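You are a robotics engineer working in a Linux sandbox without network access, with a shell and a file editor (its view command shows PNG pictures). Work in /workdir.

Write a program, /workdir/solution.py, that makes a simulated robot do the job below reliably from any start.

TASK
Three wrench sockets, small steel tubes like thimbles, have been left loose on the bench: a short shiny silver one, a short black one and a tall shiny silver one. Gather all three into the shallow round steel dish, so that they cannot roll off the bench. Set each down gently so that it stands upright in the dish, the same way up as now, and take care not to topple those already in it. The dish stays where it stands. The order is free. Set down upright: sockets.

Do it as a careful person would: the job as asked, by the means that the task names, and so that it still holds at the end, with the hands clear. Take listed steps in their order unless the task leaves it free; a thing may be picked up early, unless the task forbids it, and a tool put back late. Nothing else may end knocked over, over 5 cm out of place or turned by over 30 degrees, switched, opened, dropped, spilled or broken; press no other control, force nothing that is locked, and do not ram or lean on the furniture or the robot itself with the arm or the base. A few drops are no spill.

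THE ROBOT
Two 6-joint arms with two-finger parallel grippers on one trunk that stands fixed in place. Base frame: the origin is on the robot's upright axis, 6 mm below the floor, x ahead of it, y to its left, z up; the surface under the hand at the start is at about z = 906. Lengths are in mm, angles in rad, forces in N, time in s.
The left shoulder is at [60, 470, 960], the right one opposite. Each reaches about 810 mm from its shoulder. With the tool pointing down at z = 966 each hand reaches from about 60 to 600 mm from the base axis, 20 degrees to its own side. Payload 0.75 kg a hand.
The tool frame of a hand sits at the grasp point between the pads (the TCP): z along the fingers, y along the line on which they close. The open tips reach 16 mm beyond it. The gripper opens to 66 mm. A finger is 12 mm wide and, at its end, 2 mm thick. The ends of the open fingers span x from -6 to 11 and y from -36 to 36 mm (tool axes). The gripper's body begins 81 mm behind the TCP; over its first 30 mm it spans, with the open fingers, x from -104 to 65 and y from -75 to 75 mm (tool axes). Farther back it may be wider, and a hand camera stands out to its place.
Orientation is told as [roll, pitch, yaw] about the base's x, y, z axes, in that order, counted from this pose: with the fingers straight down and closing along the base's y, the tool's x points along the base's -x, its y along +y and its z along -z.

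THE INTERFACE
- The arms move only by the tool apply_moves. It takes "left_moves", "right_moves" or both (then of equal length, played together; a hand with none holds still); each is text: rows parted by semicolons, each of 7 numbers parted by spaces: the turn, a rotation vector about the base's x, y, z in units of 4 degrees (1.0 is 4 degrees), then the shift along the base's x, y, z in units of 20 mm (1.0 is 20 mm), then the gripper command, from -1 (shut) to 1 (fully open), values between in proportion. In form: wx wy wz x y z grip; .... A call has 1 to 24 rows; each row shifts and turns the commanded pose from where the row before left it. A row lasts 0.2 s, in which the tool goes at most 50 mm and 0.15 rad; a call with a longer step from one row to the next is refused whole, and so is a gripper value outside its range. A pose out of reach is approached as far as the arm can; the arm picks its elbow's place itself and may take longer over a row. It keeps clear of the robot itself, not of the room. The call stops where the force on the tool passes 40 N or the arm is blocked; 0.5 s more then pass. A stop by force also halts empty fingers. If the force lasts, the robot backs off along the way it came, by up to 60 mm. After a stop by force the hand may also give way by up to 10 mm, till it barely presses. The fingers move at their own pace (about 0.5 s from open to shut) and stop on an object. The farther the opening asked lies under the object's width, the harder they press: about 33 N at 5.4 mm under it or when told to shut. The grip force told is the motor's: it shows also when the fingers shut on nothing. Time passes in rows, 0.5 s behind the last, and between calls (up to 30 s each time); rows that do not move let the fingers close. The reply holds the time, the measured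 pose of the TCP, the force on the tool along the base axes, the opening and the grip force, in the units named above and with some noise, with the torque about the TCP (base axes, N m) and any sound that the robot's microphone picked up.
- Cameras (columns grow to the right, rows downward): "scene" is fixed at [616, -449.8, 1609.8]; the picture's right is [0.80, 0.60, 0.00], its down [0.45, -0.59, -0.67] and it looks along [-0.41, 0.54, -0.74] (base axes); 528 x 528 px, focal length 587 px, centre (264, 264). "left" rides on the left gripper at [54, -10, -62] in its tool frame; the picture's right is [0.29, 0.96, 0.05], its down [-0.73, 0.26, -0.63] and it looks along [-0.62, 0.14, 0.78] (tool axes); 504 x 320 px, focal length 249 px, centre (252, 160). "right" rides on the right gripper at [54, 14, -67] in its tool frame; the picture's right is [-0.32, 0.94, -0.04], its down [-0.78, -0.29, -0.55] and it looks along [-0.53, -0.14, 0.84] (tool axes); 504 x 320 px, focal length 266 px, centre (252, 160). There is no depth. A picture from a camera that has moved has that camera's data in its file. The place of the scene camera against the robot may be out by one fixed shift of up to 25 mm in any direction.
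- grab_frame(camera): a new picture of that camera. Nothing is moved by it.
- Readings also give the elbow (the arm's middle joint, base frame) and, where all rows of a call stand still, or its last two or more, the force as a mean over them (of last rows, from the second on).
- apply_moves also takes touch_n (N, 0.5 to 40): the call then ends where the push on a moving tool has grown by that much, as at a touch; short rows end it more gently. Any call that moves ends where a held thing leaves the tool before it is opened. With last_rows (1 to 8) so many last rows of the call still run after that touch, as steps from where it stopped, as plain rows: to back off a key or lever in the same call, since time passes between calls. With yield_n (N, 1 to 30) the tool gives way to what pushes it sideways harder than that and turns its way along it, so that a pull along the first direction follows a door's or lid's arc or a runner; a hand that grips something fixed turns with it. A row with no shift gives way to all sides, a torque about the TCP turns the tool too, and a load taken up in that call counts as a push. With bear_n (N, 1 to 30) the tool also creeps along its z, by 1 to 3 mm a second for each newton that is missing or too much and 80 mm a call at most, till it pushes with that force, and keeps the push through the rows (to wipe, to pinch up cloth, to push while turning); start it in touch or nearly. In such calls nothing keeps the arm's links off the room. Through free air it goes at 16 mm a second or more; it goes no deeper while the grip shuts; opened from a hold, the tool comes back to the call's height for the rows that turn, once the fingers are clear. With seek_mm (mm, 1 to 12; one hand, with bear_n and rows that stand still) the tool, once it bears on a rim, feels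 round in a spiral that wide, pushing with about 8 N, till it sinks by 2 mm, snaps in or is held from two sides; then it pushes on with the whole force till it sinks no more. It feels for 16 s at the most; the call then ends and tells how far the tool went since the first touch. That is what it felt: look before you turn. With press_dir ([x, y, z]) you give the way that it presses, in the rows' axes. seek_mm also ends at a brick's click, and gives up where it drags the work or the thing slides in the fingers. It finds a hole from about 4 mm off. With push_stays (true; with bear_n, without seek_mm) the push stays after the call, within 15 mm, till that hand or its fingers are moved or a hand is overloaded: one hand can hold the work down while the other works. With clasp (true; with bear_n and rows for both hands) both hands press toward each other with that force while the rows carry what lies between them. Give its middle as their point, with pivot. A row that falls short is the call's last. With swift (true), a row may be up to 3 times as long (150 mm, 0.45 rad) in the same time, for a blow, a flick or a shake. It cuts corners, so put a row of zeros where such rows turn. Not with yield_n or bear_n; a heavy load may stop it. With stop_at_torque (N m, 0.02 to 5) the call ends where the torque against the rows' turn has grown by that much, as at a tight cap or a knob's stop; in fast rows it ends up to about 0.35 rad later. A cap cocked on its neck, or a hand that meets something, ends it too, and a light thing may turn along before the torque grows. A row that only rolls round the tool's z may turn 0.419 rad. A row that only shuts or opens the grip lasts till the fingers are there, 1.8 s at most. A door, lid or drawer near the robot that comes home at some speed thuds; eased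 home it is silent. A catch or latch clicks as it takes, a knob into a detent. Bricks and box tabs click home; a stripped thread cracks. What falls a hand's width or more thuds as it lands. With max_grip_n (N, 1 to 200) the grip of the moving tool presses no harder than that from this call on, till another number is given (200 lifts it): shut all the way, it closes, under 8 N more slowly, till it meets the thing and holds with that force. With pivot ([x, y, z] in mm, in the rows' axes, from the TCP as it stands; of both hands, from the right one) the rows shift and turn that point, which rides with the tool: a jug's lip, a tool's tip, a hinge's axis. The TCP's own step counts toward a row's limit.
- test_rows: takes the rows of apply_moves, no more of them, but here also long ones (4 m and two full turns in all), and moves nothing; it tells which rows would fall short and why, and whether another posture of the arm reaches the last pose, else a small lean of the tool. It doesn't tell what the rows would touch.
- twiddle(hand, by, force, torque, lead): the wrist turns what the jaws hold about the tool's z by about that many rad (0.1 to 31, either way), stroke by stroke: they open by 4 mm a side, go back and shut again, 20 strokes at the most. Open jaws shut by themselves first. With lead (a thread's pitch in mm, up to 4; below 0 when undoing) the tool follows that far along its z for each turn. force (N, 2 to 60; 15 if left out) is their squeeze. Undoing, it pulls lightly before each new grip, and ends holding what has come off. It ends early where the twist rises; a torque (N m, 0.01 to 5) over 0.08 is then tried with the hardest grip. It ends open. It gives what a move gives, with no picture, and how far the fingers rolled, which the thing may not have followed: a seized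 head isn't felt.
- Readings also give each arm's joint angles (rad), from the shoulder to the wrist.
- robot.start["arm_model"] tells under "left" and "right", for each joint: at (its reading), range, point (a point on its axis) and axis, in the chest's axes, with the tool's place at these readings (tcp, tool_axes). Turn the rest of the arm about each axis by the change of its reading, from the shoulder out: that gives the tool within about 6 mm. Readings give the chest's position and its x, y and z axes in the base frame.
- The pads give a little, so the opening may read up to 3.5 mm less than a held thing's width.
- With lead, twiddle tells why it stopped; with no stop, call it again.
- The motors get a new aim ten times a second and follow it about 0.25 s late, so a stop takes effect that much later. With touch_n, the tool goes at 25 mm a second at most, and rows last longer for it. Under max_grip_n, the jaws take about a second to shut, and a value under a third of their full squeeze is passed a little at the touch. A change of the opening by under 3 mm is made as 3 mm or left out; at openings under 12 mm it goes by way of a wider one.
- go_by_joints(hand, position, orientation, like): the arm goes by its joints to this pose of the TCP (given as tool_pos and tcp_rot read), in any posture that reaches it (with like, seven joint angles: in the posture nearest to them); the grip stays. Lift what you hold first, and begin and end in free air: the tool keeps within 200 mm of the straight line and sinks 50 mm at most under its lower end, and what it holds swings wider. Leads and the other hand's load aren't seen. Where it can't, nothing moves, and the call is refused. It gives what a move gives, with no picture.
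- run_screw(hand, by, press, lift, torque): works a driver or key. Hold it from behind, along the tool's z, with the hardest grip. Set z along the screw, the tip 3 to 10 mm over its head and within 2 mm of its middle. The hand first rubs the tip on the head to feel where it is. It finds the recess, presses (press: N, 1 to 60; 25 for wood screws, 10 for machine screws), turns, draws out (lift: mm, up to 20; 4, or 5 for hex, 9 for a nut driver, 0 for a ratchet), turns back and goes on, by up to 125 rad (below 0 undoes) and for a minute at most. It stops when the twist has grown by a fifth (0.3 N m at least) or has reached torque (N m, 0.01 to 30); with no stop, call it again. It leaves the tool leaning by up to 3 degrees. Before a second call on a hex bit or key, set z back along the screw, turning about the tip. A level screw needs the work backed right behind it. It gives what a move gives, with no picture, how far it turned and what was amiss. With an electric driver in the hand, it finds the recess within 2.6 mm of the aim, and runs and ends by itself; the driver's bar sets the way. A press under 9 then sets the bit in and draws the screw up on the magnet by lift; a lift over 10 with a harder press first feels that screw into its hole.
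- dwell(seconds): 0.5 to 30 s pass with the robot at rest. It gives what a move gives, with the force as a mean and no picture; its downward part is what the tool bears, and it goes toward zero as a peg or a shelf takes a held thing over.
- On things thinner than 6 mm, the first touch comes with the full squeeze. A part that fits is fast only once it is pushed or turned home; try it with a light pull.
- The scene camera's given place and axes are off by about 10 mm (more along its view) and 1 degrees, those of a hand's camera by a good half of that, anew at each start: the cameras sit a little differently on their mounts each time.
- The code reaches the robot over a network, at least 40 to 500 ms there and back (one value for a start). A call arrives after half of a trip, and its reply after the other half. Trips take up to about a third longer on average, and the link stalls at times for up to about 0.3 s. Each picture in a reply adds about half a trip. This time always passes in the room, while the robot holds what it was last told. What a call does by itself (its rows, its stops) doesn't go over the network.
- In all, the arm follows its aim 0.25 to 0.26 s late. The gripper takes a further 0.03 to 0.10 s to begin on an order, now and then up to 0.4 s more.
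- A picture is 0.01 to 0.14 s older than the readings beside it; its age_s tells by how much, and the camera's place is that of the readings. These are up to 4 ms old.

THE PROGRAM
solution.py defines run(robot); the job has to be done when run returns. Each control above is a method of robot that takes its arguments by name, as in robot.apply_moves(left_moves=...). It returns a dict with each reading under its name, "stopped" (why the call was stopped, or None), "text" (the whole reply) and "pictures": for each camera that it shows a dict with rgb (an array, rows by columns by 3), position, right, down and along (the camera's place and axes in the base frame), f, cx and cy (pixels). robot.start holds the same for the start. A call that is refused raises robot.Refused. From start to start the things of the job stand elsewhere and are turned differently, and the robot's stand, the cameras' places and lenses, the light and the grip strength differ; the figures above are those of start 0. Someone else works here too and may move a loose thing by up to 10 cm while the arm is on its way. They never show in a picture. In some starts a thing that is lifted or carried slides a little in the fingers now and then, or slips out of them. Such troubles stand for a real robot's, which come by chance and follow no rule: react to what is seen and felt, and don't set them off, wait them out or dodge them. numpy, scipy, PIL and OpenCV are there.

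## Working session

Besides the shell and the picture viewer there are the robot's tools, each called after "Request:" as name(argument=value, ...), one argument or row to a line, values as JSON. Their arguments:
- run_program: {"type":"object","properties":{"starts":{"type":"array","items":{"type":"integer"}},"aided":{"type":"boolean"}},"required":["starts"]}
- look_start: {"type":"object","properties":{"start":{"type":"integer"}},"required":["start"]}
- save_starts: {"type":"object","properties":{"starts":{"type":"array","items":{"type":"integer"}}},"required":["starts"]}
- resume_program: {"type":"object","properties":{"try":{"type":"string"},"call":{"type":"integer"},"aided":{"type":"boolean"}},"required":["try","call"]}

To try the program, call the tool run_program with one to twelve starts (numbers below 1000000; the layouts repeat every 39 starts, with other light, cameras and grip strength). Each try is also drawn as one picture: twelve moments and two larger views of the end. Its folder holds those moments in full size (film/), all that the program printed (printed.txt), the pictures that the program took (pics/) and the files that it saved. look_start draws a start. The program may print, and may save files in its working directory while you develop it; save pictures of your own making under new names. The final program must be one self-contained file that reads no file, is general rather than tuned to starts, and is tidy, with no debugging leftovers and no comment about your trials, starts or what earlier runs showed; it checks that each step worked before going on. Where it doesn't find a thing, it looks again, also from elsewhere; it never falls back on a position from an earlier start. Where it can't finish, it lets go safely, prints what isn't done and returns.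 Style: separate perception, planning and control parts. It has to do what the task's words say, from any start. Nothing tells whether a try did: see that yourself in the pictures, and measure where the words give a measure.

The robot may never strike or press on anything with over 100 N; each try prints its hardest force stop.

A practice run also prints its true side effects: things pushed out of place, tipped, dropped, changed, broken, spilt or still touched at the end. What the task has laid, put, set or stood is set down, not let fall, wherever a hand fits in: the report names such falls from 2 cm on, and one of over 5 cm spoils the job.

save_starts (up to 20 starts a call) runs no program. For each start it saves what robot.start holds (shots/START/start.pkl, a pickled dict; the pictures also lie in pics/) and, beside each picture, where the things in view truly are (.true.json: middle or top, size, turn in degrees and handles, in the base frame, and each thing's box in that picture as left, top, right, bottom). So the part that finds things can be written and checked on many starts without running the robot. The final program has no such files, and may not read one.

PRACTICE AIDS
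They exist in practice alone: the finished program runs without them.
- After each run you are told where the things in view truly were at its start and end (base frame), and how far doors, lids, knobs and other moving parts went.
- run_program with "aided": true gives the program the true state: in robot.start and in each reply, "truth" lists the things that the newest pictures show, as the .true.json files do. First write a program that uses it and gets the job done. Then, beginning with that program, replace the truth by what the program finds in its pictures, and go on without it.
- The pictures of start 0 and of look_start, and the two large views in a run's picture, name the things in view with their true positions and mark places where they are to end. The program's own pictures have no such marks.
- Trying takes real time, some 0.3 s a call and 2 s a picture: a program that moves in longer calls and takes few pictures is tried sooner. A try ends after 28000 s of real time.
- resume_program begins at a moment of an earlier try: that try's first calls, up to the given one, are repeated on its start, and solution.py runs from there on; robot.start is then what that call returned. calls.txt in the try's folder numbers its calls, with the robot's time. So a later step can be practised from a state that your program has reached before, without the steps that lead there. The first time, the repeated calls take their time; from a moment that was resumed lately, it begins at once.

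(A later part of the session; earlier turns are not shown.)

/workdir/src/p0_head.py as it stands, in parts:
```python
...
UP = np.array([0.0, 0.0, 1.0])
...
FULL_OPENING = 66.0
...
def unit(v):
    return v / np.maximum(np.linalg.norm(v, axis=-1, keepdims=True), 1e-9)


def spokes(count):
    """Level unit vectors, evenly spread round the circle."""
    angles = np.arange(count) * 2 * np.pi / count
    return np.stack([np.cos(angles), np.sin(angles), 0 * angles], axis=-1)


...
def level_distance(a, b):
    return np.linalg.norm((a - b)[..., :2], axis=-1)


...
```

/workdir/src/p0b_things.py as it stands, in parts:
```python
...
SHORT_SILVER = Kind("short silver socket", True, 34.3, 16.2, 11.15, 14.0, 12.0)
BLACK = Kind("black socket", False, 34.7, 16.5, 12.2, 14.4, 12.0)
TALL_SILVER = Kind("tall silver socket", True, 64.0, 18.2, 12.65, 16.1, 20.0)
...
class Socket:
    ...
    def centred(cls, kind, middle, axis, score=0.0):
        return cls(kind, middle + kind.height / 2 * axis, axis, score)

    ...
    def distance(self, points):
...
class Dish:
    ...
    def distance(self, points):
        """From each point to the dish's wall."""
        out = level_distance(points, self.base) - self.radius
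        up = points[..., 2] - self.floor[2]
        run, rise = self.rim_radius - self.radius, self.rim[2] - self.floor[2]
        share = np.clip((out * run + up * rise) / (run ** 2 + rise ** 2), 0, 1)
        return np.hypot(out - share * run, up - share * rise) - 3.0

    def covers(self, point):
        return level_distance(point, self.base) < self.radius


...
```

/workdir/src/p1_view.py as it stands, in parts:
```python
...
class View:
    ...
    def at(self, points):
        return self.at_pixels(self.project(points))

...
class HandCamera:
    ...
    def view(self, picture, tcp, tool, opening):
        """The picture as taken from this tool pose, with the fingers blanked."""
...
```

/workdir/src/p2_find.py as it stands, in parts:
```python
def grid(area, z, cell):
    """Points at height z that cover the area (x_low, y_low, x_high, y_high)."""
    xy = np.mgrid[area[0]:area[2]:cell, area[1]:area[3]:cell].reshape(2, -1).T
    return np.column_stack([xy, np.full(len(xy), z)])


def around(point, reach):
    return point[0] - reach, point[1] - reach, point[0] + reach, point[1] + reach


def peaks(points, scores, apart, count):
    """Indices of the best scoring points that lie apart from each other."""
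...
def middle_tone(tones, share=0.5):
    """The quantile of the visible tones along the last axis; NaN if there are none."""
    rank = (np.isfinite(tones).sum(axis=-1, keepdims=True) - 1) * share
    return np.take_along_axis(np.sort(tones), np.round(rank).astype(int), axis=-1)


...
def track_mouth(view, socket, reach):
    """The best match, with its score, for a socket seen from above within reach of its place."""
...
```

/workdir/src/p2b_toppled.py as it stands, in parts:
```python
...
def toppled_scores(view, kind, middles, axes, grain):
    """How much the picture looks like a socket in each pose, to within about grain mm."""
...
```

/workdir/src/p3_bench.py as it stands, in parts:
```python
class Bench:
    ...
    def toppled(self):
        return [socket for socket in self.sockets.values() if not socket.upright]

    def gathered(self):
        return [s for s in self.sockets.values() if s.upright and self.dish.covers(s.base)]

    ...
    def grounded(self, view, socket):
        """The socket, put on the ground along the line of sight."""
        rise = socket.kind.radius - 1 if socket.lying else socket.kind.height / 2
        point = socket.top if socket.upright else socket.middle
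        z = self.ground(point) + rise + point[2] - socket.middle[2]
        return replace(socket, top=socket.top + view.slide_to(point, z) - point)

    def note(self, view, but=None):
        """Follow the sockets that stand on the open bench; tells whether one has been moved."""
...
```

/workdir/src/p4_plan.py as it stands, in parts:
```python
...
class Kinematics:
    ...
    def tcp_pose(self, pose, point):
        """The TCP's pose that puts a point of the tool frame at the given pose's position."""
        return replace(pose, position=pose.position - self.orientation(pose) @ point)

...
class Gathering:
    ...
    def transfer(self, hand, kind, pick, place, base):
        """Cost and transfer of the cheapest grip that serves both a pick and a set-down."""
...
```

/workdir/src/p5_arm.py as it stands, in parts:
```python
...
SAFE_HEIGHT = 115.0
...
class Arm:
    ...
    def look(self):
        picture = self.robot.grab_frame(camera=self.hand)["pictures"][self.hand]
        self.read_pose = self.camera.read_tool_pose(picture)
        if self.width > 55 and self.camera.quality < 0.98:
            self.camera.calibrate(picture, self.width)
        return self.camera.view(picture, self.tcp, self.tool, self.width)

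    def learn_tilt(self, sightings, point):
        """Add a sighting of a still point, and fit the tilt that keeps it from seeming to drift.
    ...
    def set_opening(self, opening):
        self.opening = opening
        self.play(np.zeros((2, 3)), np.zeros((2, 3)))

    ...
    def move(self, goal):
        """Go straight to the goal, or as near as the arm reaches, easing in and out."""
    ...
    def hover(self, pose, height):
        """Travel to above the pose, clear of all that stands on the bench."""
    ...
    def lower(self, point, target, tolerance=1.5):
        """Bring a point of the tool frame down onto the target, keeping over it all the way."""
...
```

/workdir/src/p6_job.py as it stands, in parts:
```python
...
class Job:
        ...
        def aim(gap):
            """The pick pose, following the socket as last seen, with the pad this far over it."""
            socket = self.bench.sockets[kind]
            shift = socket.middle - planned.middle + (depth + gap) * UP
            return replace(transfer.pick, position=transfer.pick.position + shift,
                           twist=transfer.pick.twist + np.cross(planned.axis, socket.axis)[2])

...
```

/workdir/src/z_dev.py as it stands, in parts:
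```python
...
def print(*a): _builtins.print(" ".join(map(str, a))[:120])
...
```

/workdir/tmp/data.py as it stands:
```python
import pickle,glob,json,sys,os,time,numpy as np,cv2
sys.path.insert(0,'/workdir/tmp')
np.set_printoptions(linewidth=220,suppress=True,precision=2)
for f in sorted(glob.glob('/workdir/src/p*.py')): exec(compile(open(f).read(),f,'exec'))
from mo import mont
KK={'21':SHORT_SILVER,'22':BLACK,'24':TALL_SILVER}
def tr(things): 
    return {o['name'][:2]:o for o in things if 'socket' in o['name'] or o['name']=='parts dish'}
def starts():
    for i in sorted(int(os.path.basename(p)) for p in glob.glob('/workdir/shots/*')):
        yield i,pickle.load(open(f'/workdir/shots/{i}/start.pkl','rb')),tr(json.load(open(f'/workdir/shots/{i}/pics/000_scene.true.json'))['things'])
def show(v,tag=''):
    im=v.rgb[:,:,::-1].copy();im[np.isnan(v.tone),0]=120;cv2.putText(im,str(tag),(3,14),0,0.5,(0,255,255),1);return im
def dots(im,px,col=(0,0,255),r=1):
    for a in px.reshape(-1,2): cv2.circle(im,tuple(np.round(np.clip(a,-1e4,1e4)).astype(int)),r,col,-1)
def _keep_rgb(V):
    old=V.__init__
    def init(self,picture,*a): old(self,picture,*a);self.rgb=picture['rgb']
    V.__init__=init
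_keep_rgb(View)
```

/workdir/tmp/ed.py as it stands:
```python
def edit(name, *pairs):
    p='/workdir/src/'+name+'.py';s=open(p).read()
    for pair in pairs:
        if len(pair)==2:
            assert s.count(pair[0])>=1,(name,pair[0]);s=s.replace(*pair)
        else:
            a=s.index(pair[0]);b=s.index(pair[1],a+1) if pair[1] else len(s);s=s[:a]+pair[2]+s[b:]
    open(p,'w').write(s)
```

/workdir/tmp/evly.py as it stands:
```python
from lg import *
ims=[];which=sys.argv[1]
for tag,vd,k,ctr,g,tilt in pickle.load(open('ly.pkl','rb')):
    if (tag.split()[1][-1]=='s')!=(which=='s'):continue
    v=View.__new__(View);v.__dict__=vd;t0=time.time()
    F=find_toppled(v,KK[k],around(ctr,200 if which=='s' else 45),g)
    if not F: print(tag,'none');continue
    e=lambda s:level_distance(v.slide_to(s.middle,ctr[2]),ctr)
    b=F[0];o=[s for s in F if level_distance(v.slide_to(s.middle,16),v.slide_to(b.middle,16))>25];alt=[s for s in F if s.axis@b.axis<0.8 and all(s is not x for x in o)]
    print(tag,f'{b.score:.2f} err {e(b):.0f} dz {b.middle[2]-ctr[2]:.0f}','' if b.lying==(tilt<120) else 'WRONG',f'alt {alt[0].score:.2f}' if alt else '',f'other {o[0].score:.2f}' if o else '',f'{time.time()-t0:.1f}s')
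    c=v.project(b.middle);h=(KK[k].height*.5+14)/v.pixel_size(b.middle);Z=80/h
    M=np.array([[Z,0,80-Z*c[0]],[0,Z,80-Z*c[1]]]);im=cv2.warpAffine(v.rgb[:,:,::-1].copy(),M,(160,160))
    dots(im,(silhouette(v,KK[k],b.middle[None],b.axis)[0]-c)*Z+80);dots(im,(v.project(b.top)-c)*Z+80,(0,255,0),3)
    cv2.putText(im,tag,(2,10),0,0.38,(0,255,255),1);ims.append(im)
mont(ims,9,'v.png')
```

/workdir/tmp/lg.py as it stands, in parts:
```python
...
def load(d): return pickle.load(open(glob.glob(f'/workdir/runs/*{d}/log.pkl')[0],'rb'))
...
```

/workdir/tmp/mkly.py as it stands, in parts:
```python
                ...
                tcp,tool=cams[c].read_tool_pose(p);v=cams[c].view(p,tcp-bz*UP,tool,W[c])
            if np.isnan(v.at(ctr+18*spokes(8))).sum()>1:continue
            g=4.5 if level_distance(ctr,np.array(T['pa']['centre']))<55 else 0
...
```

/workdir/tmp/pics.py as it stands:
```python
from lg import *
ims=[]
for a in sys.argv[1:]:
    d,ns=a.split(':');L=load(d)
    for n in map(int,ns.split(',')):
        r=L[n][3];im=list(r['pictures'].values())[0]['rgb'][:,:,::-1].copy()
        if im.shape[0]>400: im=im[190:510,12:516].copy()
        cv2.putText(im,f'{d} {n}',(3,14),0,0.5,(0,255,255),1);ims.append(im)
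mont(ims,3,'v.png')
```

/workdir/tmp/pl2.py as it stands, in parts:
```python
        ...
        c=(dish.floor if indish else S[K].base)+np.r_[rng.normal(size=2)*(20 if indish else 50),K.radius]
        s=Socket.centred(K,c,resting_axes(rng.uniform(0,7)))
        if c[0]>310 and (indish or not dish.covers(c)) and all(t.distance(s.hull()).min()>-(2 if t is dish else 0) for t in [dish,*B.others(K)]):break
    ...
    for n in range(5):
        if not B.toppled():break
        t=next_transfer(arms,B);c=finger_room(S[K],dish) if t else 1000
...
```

Request:
run_program(
  starts=[1,2,3,5,6,7,8,9],
  aided=true,
)

```text
start 1: the program ran to its end; ended at 331 s after 263 calls; force stops 0; side effects: none; picture: runs/011_start1/film.png
truly, at the start (base frame, mm): 21 mm socket middle [411.0, 108.0, 919.0], turned -162.0 degrees; parts dish middle [536.0, 71.0, 917.0], turned -7.0 degrees; 22 mm impact socket middle [408.0, -21.0, 919.0], turned 176.0 degrees; 24 mm deep socket middle [365.0, 35.0, 933.0], turned -98.0 degrees
truly, at the end (base frame, mm): 21 mm socket middle [543.0, 40.0, 923.0], turned 155.0 degrees; parts dish middle [536.0, 73.0, 917.0], turned -9.0 degrees; 22 mm impact socket middle [506.0, 83.0, 923.0], turned -175.0 degrees; 24 mm deep socket middle [565.0, 90.0, 937.0], turned -71.0 degrees; rubber mallet middle [495.0, -606.0, 930.0], turned -60.0 degrees
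truly, parts that move: bulb test button slides from 0 (shut) to 4 (open) mm: -0 at the start, -0 to -0 on the way, -0 at the end
SABOTAGE short True
Looking again: the short silver socket has left the fingers.
42 short l [529.  46.] (134 40 0) (67 40 0) lay
90 short l [420. 198.] (153 40 0) (127 -42 0) UP

start 2: the program ran to its end; ended at 769 s after 511 calls; force stops 0; side effects: deep socket tipped; picture: runs/011_start2/film.png
truly, at the start (base frame, mm): 21 mm socket middle [428.0, 317.0, 914.0], turned 125.0 degrees; parts dish middle [442.0, 177.0, 913.0], turned -96.0 degrees; 22 mm impact socket middle [418.0, -81.0, 914.0], turned -153.0 degrees; 24 mm deep socket middle [316.0, 99.0, 929.0], turned 12.0 degrees; rubber mallet middle [578.0, -539.0, 924.0], turned -126.0 degrees
truly, at the end (base frame, mm): 21 mm socket middle [428.0, 317.0, 914.0], turned 125.0 degrees; parts dish middle [440.0, 165.0, 913.0], turned -106.0 degrees; 22 mm impact socket middle [402.0, 18.0, 914.0], turned -133.0 degrees; 24 mm deep socket middle [423.0, 120.0, 932.0], turned -22.0 degrees; rubber mallet middle [578.0, -539.0, 924.0], turned -126.0 degrees
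truly, parts that move: vent button slides from 0 (shut) to 4 (open) mm: -0 at the start, -0 to -0 on the way, -0 at the end; bulb test button slides from 0 (shut) to 4 (open) mm: -0 at the start, -0 to -0 on the way, -0 at the end
5 28 0) (-135 28 0) nudge
Looking again: the tall silver socket is not where it was.
152 tall  l [416. 123.] (-145 28 0) (-145 28 0) nudge
Looking again: the tall silver socket is not where it was.
168 tall  l [414. 125.] (-145 28 0) (-145 28 0) nudge
Looking again: the tall silver socket is not where it was.
184 tall  l [420. 118.] (-145 28 0) (-145 28 0) nudge
Looking again: the tall silver socket is not where it was.
201 tall  l [412. 126.] (-145 28 0) (-145 28 0) nudge
Looking again: the tall silver socket is not where it was.
217 tall  l [412. 125.] (-145 28 0) (-145 28 0) nudge
Looking again: the tall silver socket is not where it was.
233 tall  l [412. 124.] (-135 28 0) (-135 28 0) nudge
Looking again: the tall silver socket is not where it was.
249 tall  l [412. 125.] (-135 28 0) (-135 28 0) nudge
Looking again: the tall silver socket is not where it was.
271 tall  l [423. 127.] (-85 28 0) (-85 28 0) nudge
Looking again: the tall silver socket is not where it was.
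287 tall  l [418. 122.] (-145 28 0) (-145 28 0) nudge
Looking again: the tall silver socket is not where it was.
303 tall  l [410. 118.] (78 39 -13) (32 -42 0) UP
Looking again: the tall silver socket is not where it was.
323 tall  l [419. 122.] (-145 28 0) (-145 28 0) nudge
Looking again: the tall silver socket is not where it was.
348 tall  l [412. 118.] (-145 28 0) (-145 28 0) nudge
Looking again: the tall silver socket is not where it was.
370 tall  l [420. 123.] (-85 28 0) (-85 28 0) nudge
Looking again: the tall silver socket is not where it was.
393 tall  l [414. 115.] (-145 28 0) (-145 28 0) nudge
Looking again: the tall silver socket is not where it was.
406 tall  l [408. 104.] (-164 40 0) (26 -42 0) lay
Looking again: the tall silver socket is not where it was.
425 tall  l [420. 123.] (-165 16 0) (-165 16 0) nudge
Looking again: the tall silver socket is not where it was.
441 tall  l [418. 116.] (105 40 0) (24 -42 0) UP
Looking again: the tall silver socket is not where it was.
467 tall  l [417. 121.] (78 39 -13) (16 -42 0) UP
Looking again: the tall silver socket is not where it was.
490 tall  l [402. 101.] (-163 40 0) (26 -42 0) lay
Looking again: the tall silver socket is not where it was.
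504 tall  l [417. 117.] (-145 28 0) (-145 28 0) nudge
Looking again: the tall silver socket is not where it was.
Not done: the short silver socket does not stand in the dish.
Not done: the black socket does not stand in the dish.
Not done: the tall silver socket does not stand in the dish.

start 3: the program ran to its end; ended at 174 s after 144 calls; force stops 0; side effects: none; picture: runs/011_start3/film.png
truly, at the start (base frame, mm): 21 mm socket middle [490.0, 291.0, 918.0], turned -63.0 degrees; parts dish middle [578.0, 109.0, 917.0], turned -164.0 degrees; 22 mm impact socket middle [420.0, -33.0, 918.0], turned 106.0 degrees; 24 mm deep socket middle [384.0, 158.0, 933.0], turned -148.0 degrees
truly, at the end (base frame, mm): 21 mm socket middle [548.0, 113.0, 922.0], turned -88.0 degrees; parts dish middle [578.0, 109.0, 917.0], turned -164.0 degrees; 22 mm impact socket middle [596.0, 123.0, 922.0], turned 124.0 degrees; 24 mm deep socket middle [577.0, 74.0, 937.0], turned -131.0 degrees
truly, parts that move: vent button slides from 0 (shut) to 4 (open) mm: -0 at the start, -0 to -0 on the way, -0 at the end
Looking again: the black socket is not where it was.
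SABOTAGE black True
Looking again: the black socket has left the fingers.

start 5: the program ran to its end; ended at 318 s after 223 calls; force stops 0; side effects: none; picture: runs/011_start5/film.png
truly, at the start (base frame, mm): 21 mm socket middle [417.0, 280.0, 910.0], turned 4.0 degrees; parts dish middle [488.0, 61.0, 909.0], turned 12.0 degrees; 22 mm impact socket middle [527.0, -84.0, 910.0], turned 135.0 degrees; 24 mm deep socket middle [303.0, 103.0, 925.0], turned 108.0 degrees
truly, at the end (base frame, mm): 21 mm socket middle [469.0, 83.0, 914.0], turned 3.0 degrees; parts dish middle [488.0, 61.0, 909.0], turned 12.0 degrees; 22 mm impact socket middle [522.0, 53.0, 914.0], turned 156.0 degrees; 24 mm deep socket middle [472.0, 31.0, 929.0], turned 119.0 degrees
truly, parts that move: bulb test button slides from 0 (shut) to 4 (open) mm: -0 at the start, -0 to -0 on the way, -0 at the end
SABOTAGE short False
Looking again: the short silver socket has left the fingers.
Looking again: the tall silver socket is not where it was.

start 6: the program ran to its end; ended at 238 s after 206 calls; force stops 0; side effects: none; picture: runs/011_start6/film.png
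truly, at the start (base frame, mm): 21 mm socket middle [477.0, 210.0, 914.0], turned 3.0 degrees; parts dish middle [520.0, 46.0, 913.0], turned -79.0 degrees; 22 mm impact socket middle [470.0, -101.0, 914.0], turned -80.0 degrees; 24 mm deep socket middle [368.0, 186.0, 929.0], turned -111.0 degrees
truly, at the end (base frame, mm): 21 mm socket middle [530.0, 14.0, 918.0], turned -8.0 degrees; parts dish middle [520.0, 46.0, 913.0], turned -79.0 degrees; 22 mm impact socket middle [493.0, 60.0, 918.0], turned -68.0 degrees; 24 mm deep socket middle [547.0, 75.0, 933.0], turned -94.0 degrees
truly, parts that move: vent button slides from 0 (shut) to 4 (open) mm: -0 at the start, -0 to -0 on the way, -0 at the end
SABOTAGE short False
Looking again: the short silver socket has left the fingers.
Looking again: the short silver socket is not where it was.

start 7: the program ran to its end; ended at 266 s after 220 calls; force stops 0; side effects: none; picture: runs/011_start7/film.png
truly, at the start (base frame, mm): 21 mm socket middle [380.0, 226.0, 922.0], turned -30.0 degrees; parts dish middle [519.0, 160.0, 920.0], turned -154.0 degrees; 22 mm impact socket middle [512.0, -85.0, 922.0], turned 77.0 degrees; 24 mm deep socket middle [303.0, 77.0, 937.0], turned 9.0 degrees
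truly, at the end (base frame, mm): 21 mm socket middle [536.0, 130.0, 926.0], turned -28.0 degrees; parts dish middle [519.0, 159.0, 920.0], turned -154.0 degrees; 22 mm impact socket middle [493.0, 152.0, 926.0], turned 166.0 degrees; 24 mm deep socket middle [535.0, 182.0, 941.0], turned 29.0 degrees
truly, parts that move: vent button slides from 0 (shut) to 4 (open) mm: -0 at the start, -0 to -0 on the way, -0 at the end; bulb test button slides from 0 (shut) to 4 (open) mm: -0 at the start, -0 to -0 on the way, -0 at the end; spark button slides from 0 (shut) to 4 (open) mm: -0 at the start, -0 to -0 on the way, -0 at the end
Looking again: the tall silver socket is not where it was.
SABOTAGE black True
Looking again: the black socket has left the fingers.
132 black r [451.  13.] (-132 40 0) (-41 -42 0) UP

start 8: the program ran to its end; ended at 210 s after 183 calls; force stops 0; side effects: none; picture: runs/011_start8/film.png
truly, at the start (base frame, mm): 21 mm socket middle [483.0, 193.0, 914.0], turned 66.0 degrees; parts dish middle [549.0, 79.0, 914.0], turned 177.0 degrees; 22 mm impact socket middle [436.0, -86.0, 914.0], turned 31.0 degrees; 24 mm deep socket middle [353.0, 31.0, 929.0], turned -11.0 degrees; radiator cap middle [676.0, 197.0, 904.0], turned -42.0 degrees
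truly, at the end (base frame, mm): 21 mm socket middle [522.0, 96.0, 919.0], turned 51.0 degrees; parts dish middle [549.0, 79.0, 914.0], turned 177.0 degrees; 22 mm impact socket middle [558.0, 46.0, 919.0], turned 56.0 degrees; 24 mm deep socket middle [573.0, 102.0, 933.0], turned 43.0 degrees; rubber mallet middle [633.0, -470.0, 926.0], turned -133.0 degrees
truly, parts that move: bulb test button slides from 0 (shut) to 4 (open) mm: -0 at the start, -0 to -0 on the way, -0 at the end
SABOTAGE tall  False
Looking again: the tall silver socket has left the fingers.

start 9: the program ran to its end; ended at 293 s after 228 calls; force stops 0; side effects: none; picture: runs/011_start9/film.png
truly, at the start (base frame, mm): 21 mm socket middle [509.0, 165.0, 914.0], turned -122.0 degrees; parts dish middle [501.0, 46.0, 913.0], turned -62.0 degrees; 22 mm impact socket middle [403.0, -215.0, 914.0], turned 8.0 degrees; 24 mm deep socket middle [348.0, 62.0, 929.0], turned -176.0 degrees; shop sponge middle [543.0, 948.0, 914.0]; tool battery middle [646.0, -264.0, 929.0], turned -72.0 degrees
truly, at the end (base frame, mm): 21 mm socket middle [534.0, 38.0, 918.0], turned -126.0 degrees; parts dish middle [501.0, 46.0, 913.0], turned -62.0 degrees; 22 mm impact socket middle [481.0, 21.0, 918.0], turned 9.0 degrees; 24 mm deep socket middle [495.0, 75.0, 933.0], turned -107.0 degrees; rubber mallet middle [480.0, -600.0, 925.0], turned -120.0 degrees; tool battery middle [646.0, -264.0, 929.0], turned -72.0 degrees
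truly, parts that move: vent button slides from 0 (shut) to 4 (open) mm: -0 at the start, -0 to -0 on the way, -0 at the end
Looking again: the short silver socket is not where it was.
SABOTAGE tall  False
Looking again: the tall silver socket has left the fingers.
145 tall  r [375.  19.] (-137 40 0) (-89 -42 0) UP
```

```bash
cd /workdir/tmp && head -12 ../runs/011_start2/printed.txt; python3 lg.py 011_start2 0 170 | grep "24:\|pa:\|22:" | cut -c1-170; python3 lg.py 011_start2 100 150 | grep "look " | cut -c1-60 | paste - - -
```

```text
SABOTAGE tall  True
Looking again: the tall silver socket has left the fingers.
94 black l [474. 175.] (-125 20 0) (-127 20 0) UP
135 tall  l [433. 126.] (-135 28 0) (-135 28 0) nudge
Looking again: the tall silver socket is not where it was.
152 tall  l [416. 123.] (-145 28 0) (-145 28 0) nudge
Looking again: the tall silver socket is not where it was.
168 tall  l [414. 125.] (-145 28 0) (-145 28 0) nudge
Looking again: the tall silver socket is not where it was.
184 tall  l [420. 118.] (-145 28 0) (-145 28 0) nudge
Looking again: the tall silver socket is not where it was.
201 tall  l [412. 126.] (-145 28 0) (-145 28 0) nudge
0  None 21:[428. 317.  11.] t0 pa:[442. 177.  10.] t0 22:[418. -81.  11.] t0 24:[316.  99.  26.] t0
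35 _sabotage>carry>check_load>look left 22:[417. -83.  45.] t0
39 set_down>check_load>look left 22:[480. 175.  84.] t3
78 _sabotage>carry>check_load>look left 24:[317. 101.  58.] t0
112 _sabotage>carry>scene_view scene 22:[475. 173.  44.] t0
102 pick>approach>look>look left 	105 pick>approach>look>look left 	108 pick>check_load>look left 
111 _sabotage>carry>check_load>look left 	131 set_down>inspect>look_down>look left 	136 nudge>approach>look_down>look left 
138 nudge>approach>look_down>look left 	141 nudge>approach>look>look left 	144 review_dish>look_down>look left 
147 update>search>inspect>look_down>look left 	149 update>search>inspect>look_down>look left 	
```

```bash
cd /workdir/tmp && python3 lg.py 011_start2 80 94 | cut -c1-150; python3 - <<'EOF'
from lg import *
L=load('011_start2')
for n in range(80,511):
    t=L[n][3].get('truth')
    if t and n in (86,88,90,93,136,138,141,149,504,505): print(n,[(o['name'][:5],o['centre'],o.get('tilt')) for o in t if o['name'][:2] in('24','pa')])
EOF
python3 pics.py 011_start2:89,93,138,141,149,151
```

```text
80 _sabotage>carry>rise>move l t109 n2 d [-0.4  0.8 22.9] p [313.1 102.6  97.3] F [  1  -2 -12] w 35.4  
81 _sabotage>carry>move l t111 n8 d [109.8  46.1 -21.1] p [419.9 147.9  92.6] F [-12  12  -7] w 35.4  
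82 _sabotage>move l t114 n8 d [-0.  -0.   0.1] p [422.1 148.7  92.6] F [-10  17  -7] w 35.4  
83 _sabotage>set_opening l t115 n2 d [0. 0. 0.] p [422.8 148.1  96.1] F [-9 18 -4] w 44.3  
84 free_hands>rise>move l t116 n1 d [-1.5  2.4 38.8] p [423.1 148.4 115.4] F [ 1 -1 -8] w 44.3  
85 review_dish>look_down>hover>move l t118 n7 d [16.6 29.9 42.5] p [441.2 175.5 164.6] F [ 14 -14   5] w 65.9  
86 review_dish>look_down>look left 
87 update>scene_view scene 
88 update>search>inspect>look_down>hover>move l t120 n1 d [ -9.8 -24.3 -27.5] p [430.4 156.7 156.8] F [ 1 -1  7] w 65.9  
89 update>search>inspect>look_down>look left 
90 update>search>inspect>look_down>hover>move l t122 n3 d [  3.8 -28.7 -43.2] p [432.6 128.  111.9] F [ 1 -1  7] w 65.9  
91 update>search>inspect>look_down>look left 
92 update>open_view>park>move l t127 n14 d [-143.4  320.1  106.7] p [291.9 444.5 212.3] F [ 4 -2 -5] w 65.9  
93 update>open_view>scene_view scene 
94 pick>approach>hover>move l t135 n14 d [ 188.1 -270.8  -96.3] p [476.2 176.6 117.2] F [-14  14  -7] w 50.0  
86 [('parts', [442.0, 175.0, 913.0], 0), ('24 mm', [434.0, 127.0, 932.0], 54)]
88 [('parts', [442.0, 175.0, 913.0], 0), ('24 mm', [434.0, 127.0, 932.0], 54)]
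90 [('parts', [442.0, 175.0, 913.0], 0), ('24 mm', [434.0, 127.0, 932.0], 54)]
93 [('parts', [442.0, 175.0, 913.0], 0), ('24 mm', [434.0, 127.0, 932.0], 54)]
136 [('parts', [440.0, 165.0, 913.0], 0), ('24 mm', [423.0, 120.0, 932.0], 54)]
138 [('parts', [440.0, 165.0, 913.0], 0), ('24 mm', [423.0, 120.0, 932.0], 54)]
141 [('parts', [440.0, 165.0, 913.0], 0), ('24 mm', [423.0, 120.0, 932.0], 54)]
149 [('parts', [440.0, 165.0, 913.0], 0), ('24 mm', [423.0, 120.0, 932.0], 54)]
504 [('parts', [440.0, 165.0, 913.0], 0), ('24 mm', [423.0, 120.0, 932.0], 54)]
505 [('parts', [440.0, 165.0, 913.0], 0), ('24 mm', [423.0, 120.0, 932.0], 54)]
```

View /workdir/tmp/v.png

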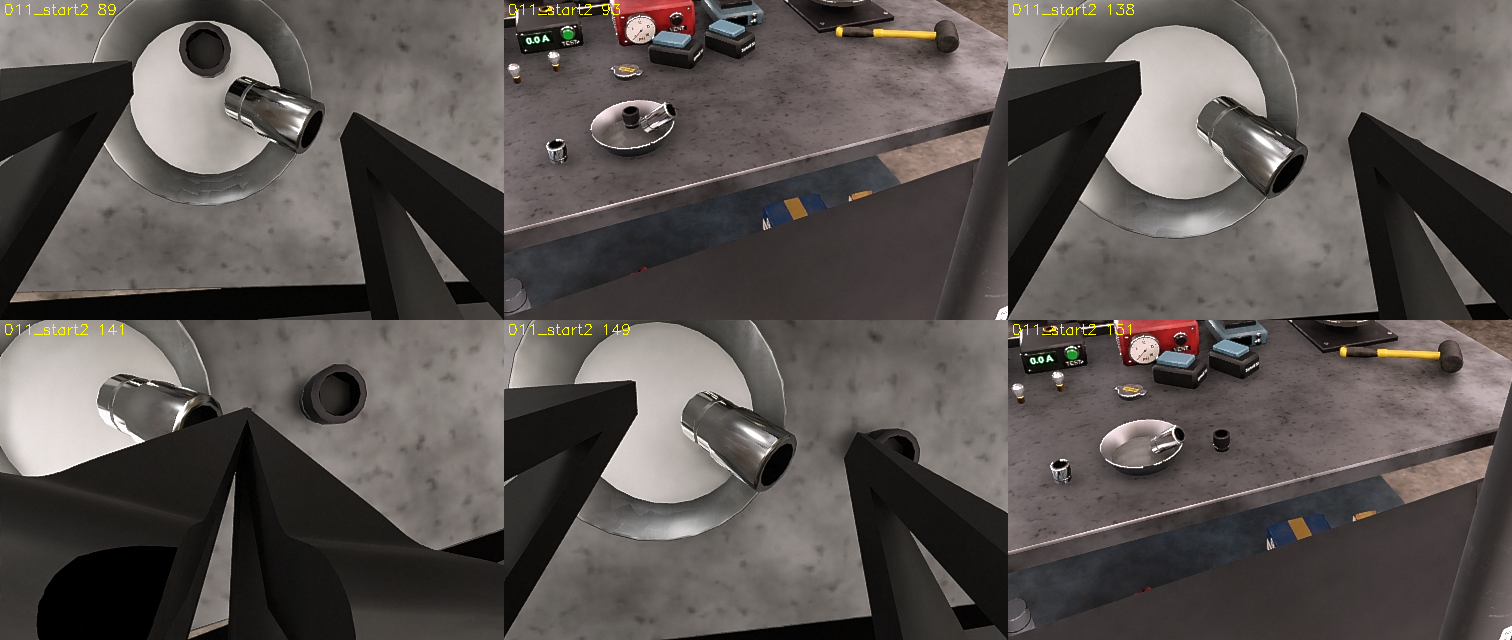

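```bash
cd /workdir/tmp && python3 - <<'EOF'
from ed import edit
edit('p0b_things',
 ('''    grip_depth: float
''','''    grip_depth: float

    def rest_height(self, slope):
        """How high the middle lies over the ground when the axis rises at this angle."""
        return self.height / 2 * abs(np.sin(slope)) + self.foot * np.cos(slope)
'''),
 ('''        return abs(self.axis[2]) < 0.5
''','''        return abs(self.axis[2]) < 0.2

    @property
    def slope(self):
        return np.arctan2(self.axis[2], np.hypot(*self.axis[:2]))

    @property
    def landmark(self):
        """The point that a picture tells best."""
        return self.top if self.upright else self.middle
'''),
 ('''        return level_distance(point, self.base) < self.radius
''','''        return level_distance(point, self.base) < self.rim_radius

    def bears(self, socket):
        """Whether the socket stands upright on the floor, clear of the wall."""
        room = self.radius - socket.kind.foot
        return socket.upright and level_distance(socket.top, self.base) < room
'''))
edit('p2b_toppled',('def resting_axes',None,'''def direction(heading, slope):
    return np.stack(np.broadcast_arrays(np.cos(heading) * np.cos(slope),
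                                        np.sin(heading) * np.cos(slope), np.sin(slope)), axis=-1)


def fit_toppled(view, socket, depth_spread):
    """The best match, with its score, close to this pose of a toppled socket."""
    kind, middle, slope = socket.kind, socket.middle, socket.slope
    heading = np.arctan2(socket.axis[1], socket.axis[0])
    propped = not socket.lying and slope > -1.5
    ways = np.array([[1, 0, 0], [0, 1, 0], 3 * unit(middle - view.position)])
    trials = np.array(list(itertools.product(*[(0, -1, 1)] * 4, (0, -1, 1) if propped else (0,))))
    for step in (2, 2, 1.5, 1.5, 1, 1, 0.6, 0.6, 0.3, 0.3):
        middles = middle + step * trials[:, :3] @ ways
        headings = heading + step * trials[:, 3] * 2 / kind.height
        slopes = np.minimum(slope + step * trials[:, 4] * 0.03, 1.1)
        scores = (toppled_scores(view, kind, middles, direction(headings, slopes),
                                 max(0.7 * step, 0.55))
                  - 0.05 * ((middles[:, 2] - socket.middle[2]) / depth_spread) ** 2)
        best = scores.argmax()
        middle, heading, slope = middles[best], headings[best], slopes[best]
    return Socket.centred(kind, middle, direction(heading, slope), scores[best] - 0.06 * propped)


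def find_toppled(view, kind, area, ground=0.0, slopes=(LYING, UPTURNED), depth_spread=25.0):
    """Scored sockets of this kind in the area whose axis has one of the slopes, best first."""
    found = []
    for slope in slopes:
        middles = grid(area, ground + kind.rest_height(slope), 3.0)
        tones = view.at(middles[:, None] + np.concatenate([r * spokes(7) for r in (4, 13, 28)]))
        middles = middles[((middle_tone(tones, 0.9) - middle_tone(tones, 0.1))[:, 0] > 0.4)
                          & np.isfinite(view.at(middles))]
        axes = direction(np.radians([0] if slope < -1.5 else np.arange(0, 360, 15)), slope)
        scores = np.array([toppled_scores(view, kind, middles, axis, 2.0) for axis in axes])
        for index in peaks(middles, scores.max(axis=0), 5, 5):
            for axis in np.roll(axes, -scores[:, index].argmax(), axis=0)[::6]:
                guess = Socket.centred(kind, middles[index], axis)
                found.append(fit_toppled(view, guess, depth_spread))
    return sorted((s for s in found if s.score > 0.5), key=lambda socket: -socket.score)


def track(view, socket, reach):
    """The socket as it is seen within reach of its place and turned as before, else None."""
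    if socket.upright:
        seen = track_mouth(view, socket, reach)
        return seen if seen.score > 0.7 else None
    ground = socket.middle[2] - socket.kind.rest_height(socket.slope)
    found = find_toppled(view, socket.kind, around(socket.middle, reach), ground, [socket.slope],
                         0.4 * reach)
    found = [s for s in [*found, fit_toppled(view, socket, 0.4 * reach)]
             if s.axis @ socket.axis > 0.93 and s.score > 0.42]
    return max(found, key=lambda s: s.score, default=None)
'''))
edit('p0b_things',('KINDS = (SHORT_SILVER, BLACK, TALL_SILVER)\n','''KINDS = (SHORT_SILVER, BLACK, TALL_SILVER)

# Slopes of a toppled socket's axis. A lying one slopes a little, as its foot is narrower.
LYING, PROPPED, UPTURNED = 0.09, 0.63, -np.pi / 2
'''))
edit('p3_bench',
 ('    def toppled(self)','    def waiting','''    def gathered(self):
        return [socket for socket in self.sockets.values() if self.dish.bears(socket)]

    def loose(self):
        """The sockets that stand on the open bench."""
        return [s for s in self.sockets.values() if s.upright and not self.dish.covers(s.top)]

    def astray(self):
        """The sockets that have toppled or lean on the dish's wall."""
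        fine = [socket.kind for socket in self.gathered() + self.loose()]
        return [socket for socket in self.sockets.values() if socket.kind not in fine]

'''),('self.toppled()','self.astray()'),
 ('        rise = socket.kind.radius - 1','        return replace(socket, top=socket.top + view','''        point = socket.landmark
        ground = self.ground(socket.base if socket.slope > 0 else socket.top)
        z = ground + socket.kind.rest_height(socket.slope) + point[2] - socket.middle[2]
'''),
 ('        found = [standing] if','        return self.grounded(view, found','''        slopes = [LYING, UPTURNED] + [PROPPED, -PROPPED] * bool(self.dish.distance(near) < 45)
        found = [standing] if standing else find_toppled(view, kind, around(near, 50), ground, slopes)
'''))
edit('p4_plan',('bench.toppled()','bench.astray()'))
edit('p6_job',('bench.toppled()','bench.astray()'),
 ('        top = arm.learn_tilt(sightings, seen.top)','        if bench.note(view, but','''        point = arm.learn_tilt(sightings, seen.landmark)
        error = point[2] - expected.landmark[2]
        arm.bench_height += error
        bench.sockets[kind] = replace(seen, top=seen.top + point - error * UP - seen.landmark)
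'''),
 ('        arm.opening = transfer.opening\n','        socket = self.bench.sockets[kind]\n        self.bench.lose','''        arm.opening = transfer.opening or FULL_OPENING
        arm.hover(aim(0), max(SAFE_HEIGHT, aim(90).position[2]))
        if planned.upright:
            look(26)
        for gap in (55, 30) if transfer.opening else (60, 42):
            arm.move(arm.kinematics.tcp_pose(aim(gap), transfer.pad))
            look()
        if transfer.opening:
            arm.lower(transfer.pad, aim(19 - transfer.pad[2]).position, 2.5)
            look()
        else:
            arm.set_opening(0)
        arm.lower(transfer.pad, aim(-depth).position)
        if planned.upright:
            look()
            arm.lower(transfer.pad, aim(-depth).position, 2.5)
'''))
EOF
sed -i 's/resting_axes(rng.uniform(0,7))/direction(rng.uniform(0,7),LYING)/; s/B.toppled/B.astray/' pl2.py
python3 - <<'EOF'
s=open('/workdir/tmp/mkly.py').read()
s=s.replace("            if np.isnan(v.at(ctr+18*spokes(8))).sum()>1:continue","            if np.isnan(v.at(ctr+24*spokes(8))).sum()>1 or ('look_down' not in stk and int(d[:3])>9) or (d=='011_start2' and n>200):continue")
open('/workdir/tmp/mkly.py','w').write(s)
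s=open('/workdir/tmp/evly.py').read()
s=s.replace("else 45),g)","else 45),g,[LYING,UPTURNED,PROPPED,-PROPPED])").replace("'' if b.lying==(tilt<120) else 'WRONG'","'' if abs(90-np.degrees(b.slope)-tilt)<7 else f'WRONG {90-np.degrees(b.slope):.0f}/{tilt}'")
s=s.replace(",f'other {o[0].score:.2f}' if o else '',f'{time.time()-t0:.1f}s'","").replace(" err {e(b):.0f}","").replace("print(tag,f","print(tag[2:],f")
open('/workdir/tmp/evly.py','w').write(s)
EOF
python3 mkly.py 009_start40 009_start45 009_start49 009_start50 008_start18 010_start0 010_start1 011_start1 011_start2 011_start7 011_start9; python3 evly.py h | paste - - - -
for s in 5 6; do python3 lg.py 011_start$s | grep "2[124]:\[\|pa:\|search.*look " | cut -c1-110; done
```

```text
81
9_40 62l 24 0.56 dz -5  	9_40 64l 24 0.65 dz 1  alt 0.52	9_40 73l 24 0.73 dz 2  alt 0.56	9_45 58l 22 0.93 dz 3  alt 0.61
9_45 60l 22 0.95 dz 6  alt 0.62	9_45 69l 22 0.96 dz 9  alt 0.52	9_49 64l 24 0.56 dz 2  	9_49 66l 24 0.66 dz 2  
9_49 74l 24 0.82 dz 3  alt 0.60	9_49 81r 24 0.75 dz -6  alt 0.53	9_49 89r 24 0.59 dz -2  alt 0.51	9_49 93r 24 0.59 dz 20 WRONG 125/86 alt 0.55
9_49 102r 24 0.68 dz -7  	9_49 109r 22 0.80 dz 4  alt 0.71	9_49 111r 22 0.91 dz 4  alt 0.73	9_49 119r 22 0.86 dz 5  alt 0.63
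9_50 37l 21 0.88 dz 10  alt 0.70	9_50 39l 21 0.79 dz 13  alt 0.68	9_50 41l 21 0.59 dz 3 WRONG 117/82 alt 0.56	9_50 47l 21 0.80 dz 7  alt 0.63
9_50 79l 22 0.98 dz 10  alt 0.63	9_50 81l 22 0.92 dz 11  alt 0.63	9_50 89l 22 0.89 dz 11  alt 0.54	8_18 36l 21 0.86 dz -12  alt 0.73
8_18 38l 21 0.82 dz -2  alt 0.69	8_18 40l 21 0.84 dz -3  alt 0.77	8_18 91l 21 0.90 dz -12  alt 0.74	8_18 93l 21 0.80 dz -3  alt 0.66
8_18 95l 21 0.85 dz -7  alt 0.79	8_18 122l 21 0.89 dz -12  alt 0.71	8_18 124l 21 0.79 dz -4  alt 0.67	8_18 126l 21 0.86 dz -6  alt 0.81
8_18 180l 21 0.89 dz -10  alt 0.76	8_18 182l 21 0.72 dz -2  alt 0.63	8_18 184l 21 0.84 dz -9  alt 0.79	0_0 32r 21 0.74 dz -8 WRONG 128/85 alt 0.72
0_0 36l 21 0.85 dz 3  alt 0.70	0_0 38l 21 0.78 dz 5  alt 0.57	0_0 42l 21 0.78 dz 2  alt 0.55	0_0 75l 21 0.68 dz -1  alt 0.58
0_0 77l 21 0.68 dz -4  alt 0.55	0_0 85l 21 0.67 dz -2  alt 0.63	0_0 113l 21 0.69 dz -3  alt 0.61	0_0 115l 21 0.60 dz -5  
0_0 119l 21 0.66 dz -6  alt 0.51	0_1 33l 21 0.71 dz 10  alt 0.64	0_1 36l 21 0.75 dz 9  alt 0.56	0_1 38l 21 0.68 dz 7  alt 0.51
0_1 45l 21 0.62 dz 6  alt 0.55	0_1 67l 21 0.63 dz -5  alt 0.52	0_1 69l 21 0.61 dz 5  alt 0.59	0_1 74r 21 0.68 dz -2  alt 0.57
0_1 100l 21 0.72 dz 2  alt 0.55	0_1 149l 21 0.62 dz -8  alt 0.57	0_1 151l 21 0.67 dz -5  alt 0.55	0_1 156l 21 0.69 dz -6  alt 0.52
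1_1 34l 21 0.66 dz -12 WRONG 72/85 alt 0.66	1_1 37l 21 0.70 dz -6  alt 0.63	1_1 39l 21 0.73 dz -4  alt 0.54	1_1 43l 21 0.69 dz -3  alt 0.57
1_1 45l 21 0.77 dz -4  alt 0.56	1_1 82l 21 0.69 dz -1  alt 0.65	1_1 84l 21 0.69 dz -1  	1_1 91l 21 0.73 dz -0  alt 0.64
1_1 93l 21 0.69 dz -1  alt 0.57	1_7 125l 22 0.72 dz 1  alt 0.62	1_7 127l 22 0.82 dz 2  alt 0.67	1_7 129l 22 0.83 dz 0  alt 0.65
1_7 136r 22 0.94 dz 1  alt 0.71	1_7 138r 22 0.85 dz -4  alt 0.67	1_9 139l 24 0.83 dz -1  alt 0.67	1_9 141l 24 0.82 dz 1  alt 0.60
1_9 146r 24 0.81 dz -1  alt 0.68	1_9 148r 24 0.79 dz -1  alt 0.66		
0  None 21:[417. 280.   7.] t0 pa:[488.  61.   6.] t0 22:[527. -84.   7.] t0 24:[303. 103.  22.] t0
70 _sabotage>carry>check_load>look left 22:[402. -42.  41.] t1
74 set_down>check_load>look left 22:[519.  61.  62.] t4
124 update>search>inspect>look_down>look left 
130 pick>approach>look>look left 24:[322.  50.  22.] t0
151 _sabotage>carry>check_load>look left 24:[321.  49.  57.] t0
161 set_down>check_load>look left 24:[471.  29.  61.] t0
0  None 21:[477. 210.  11.] t0 pa:[520.  46.  10.] t0 22:[ 470. -101.   11.] t0 24:[368. 186.  26.] t0
31 update>search>inspect>look_down>look left 
100 _sabotage>carry>check_load>look right 22:[ 471. -100.   45.] t0
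```

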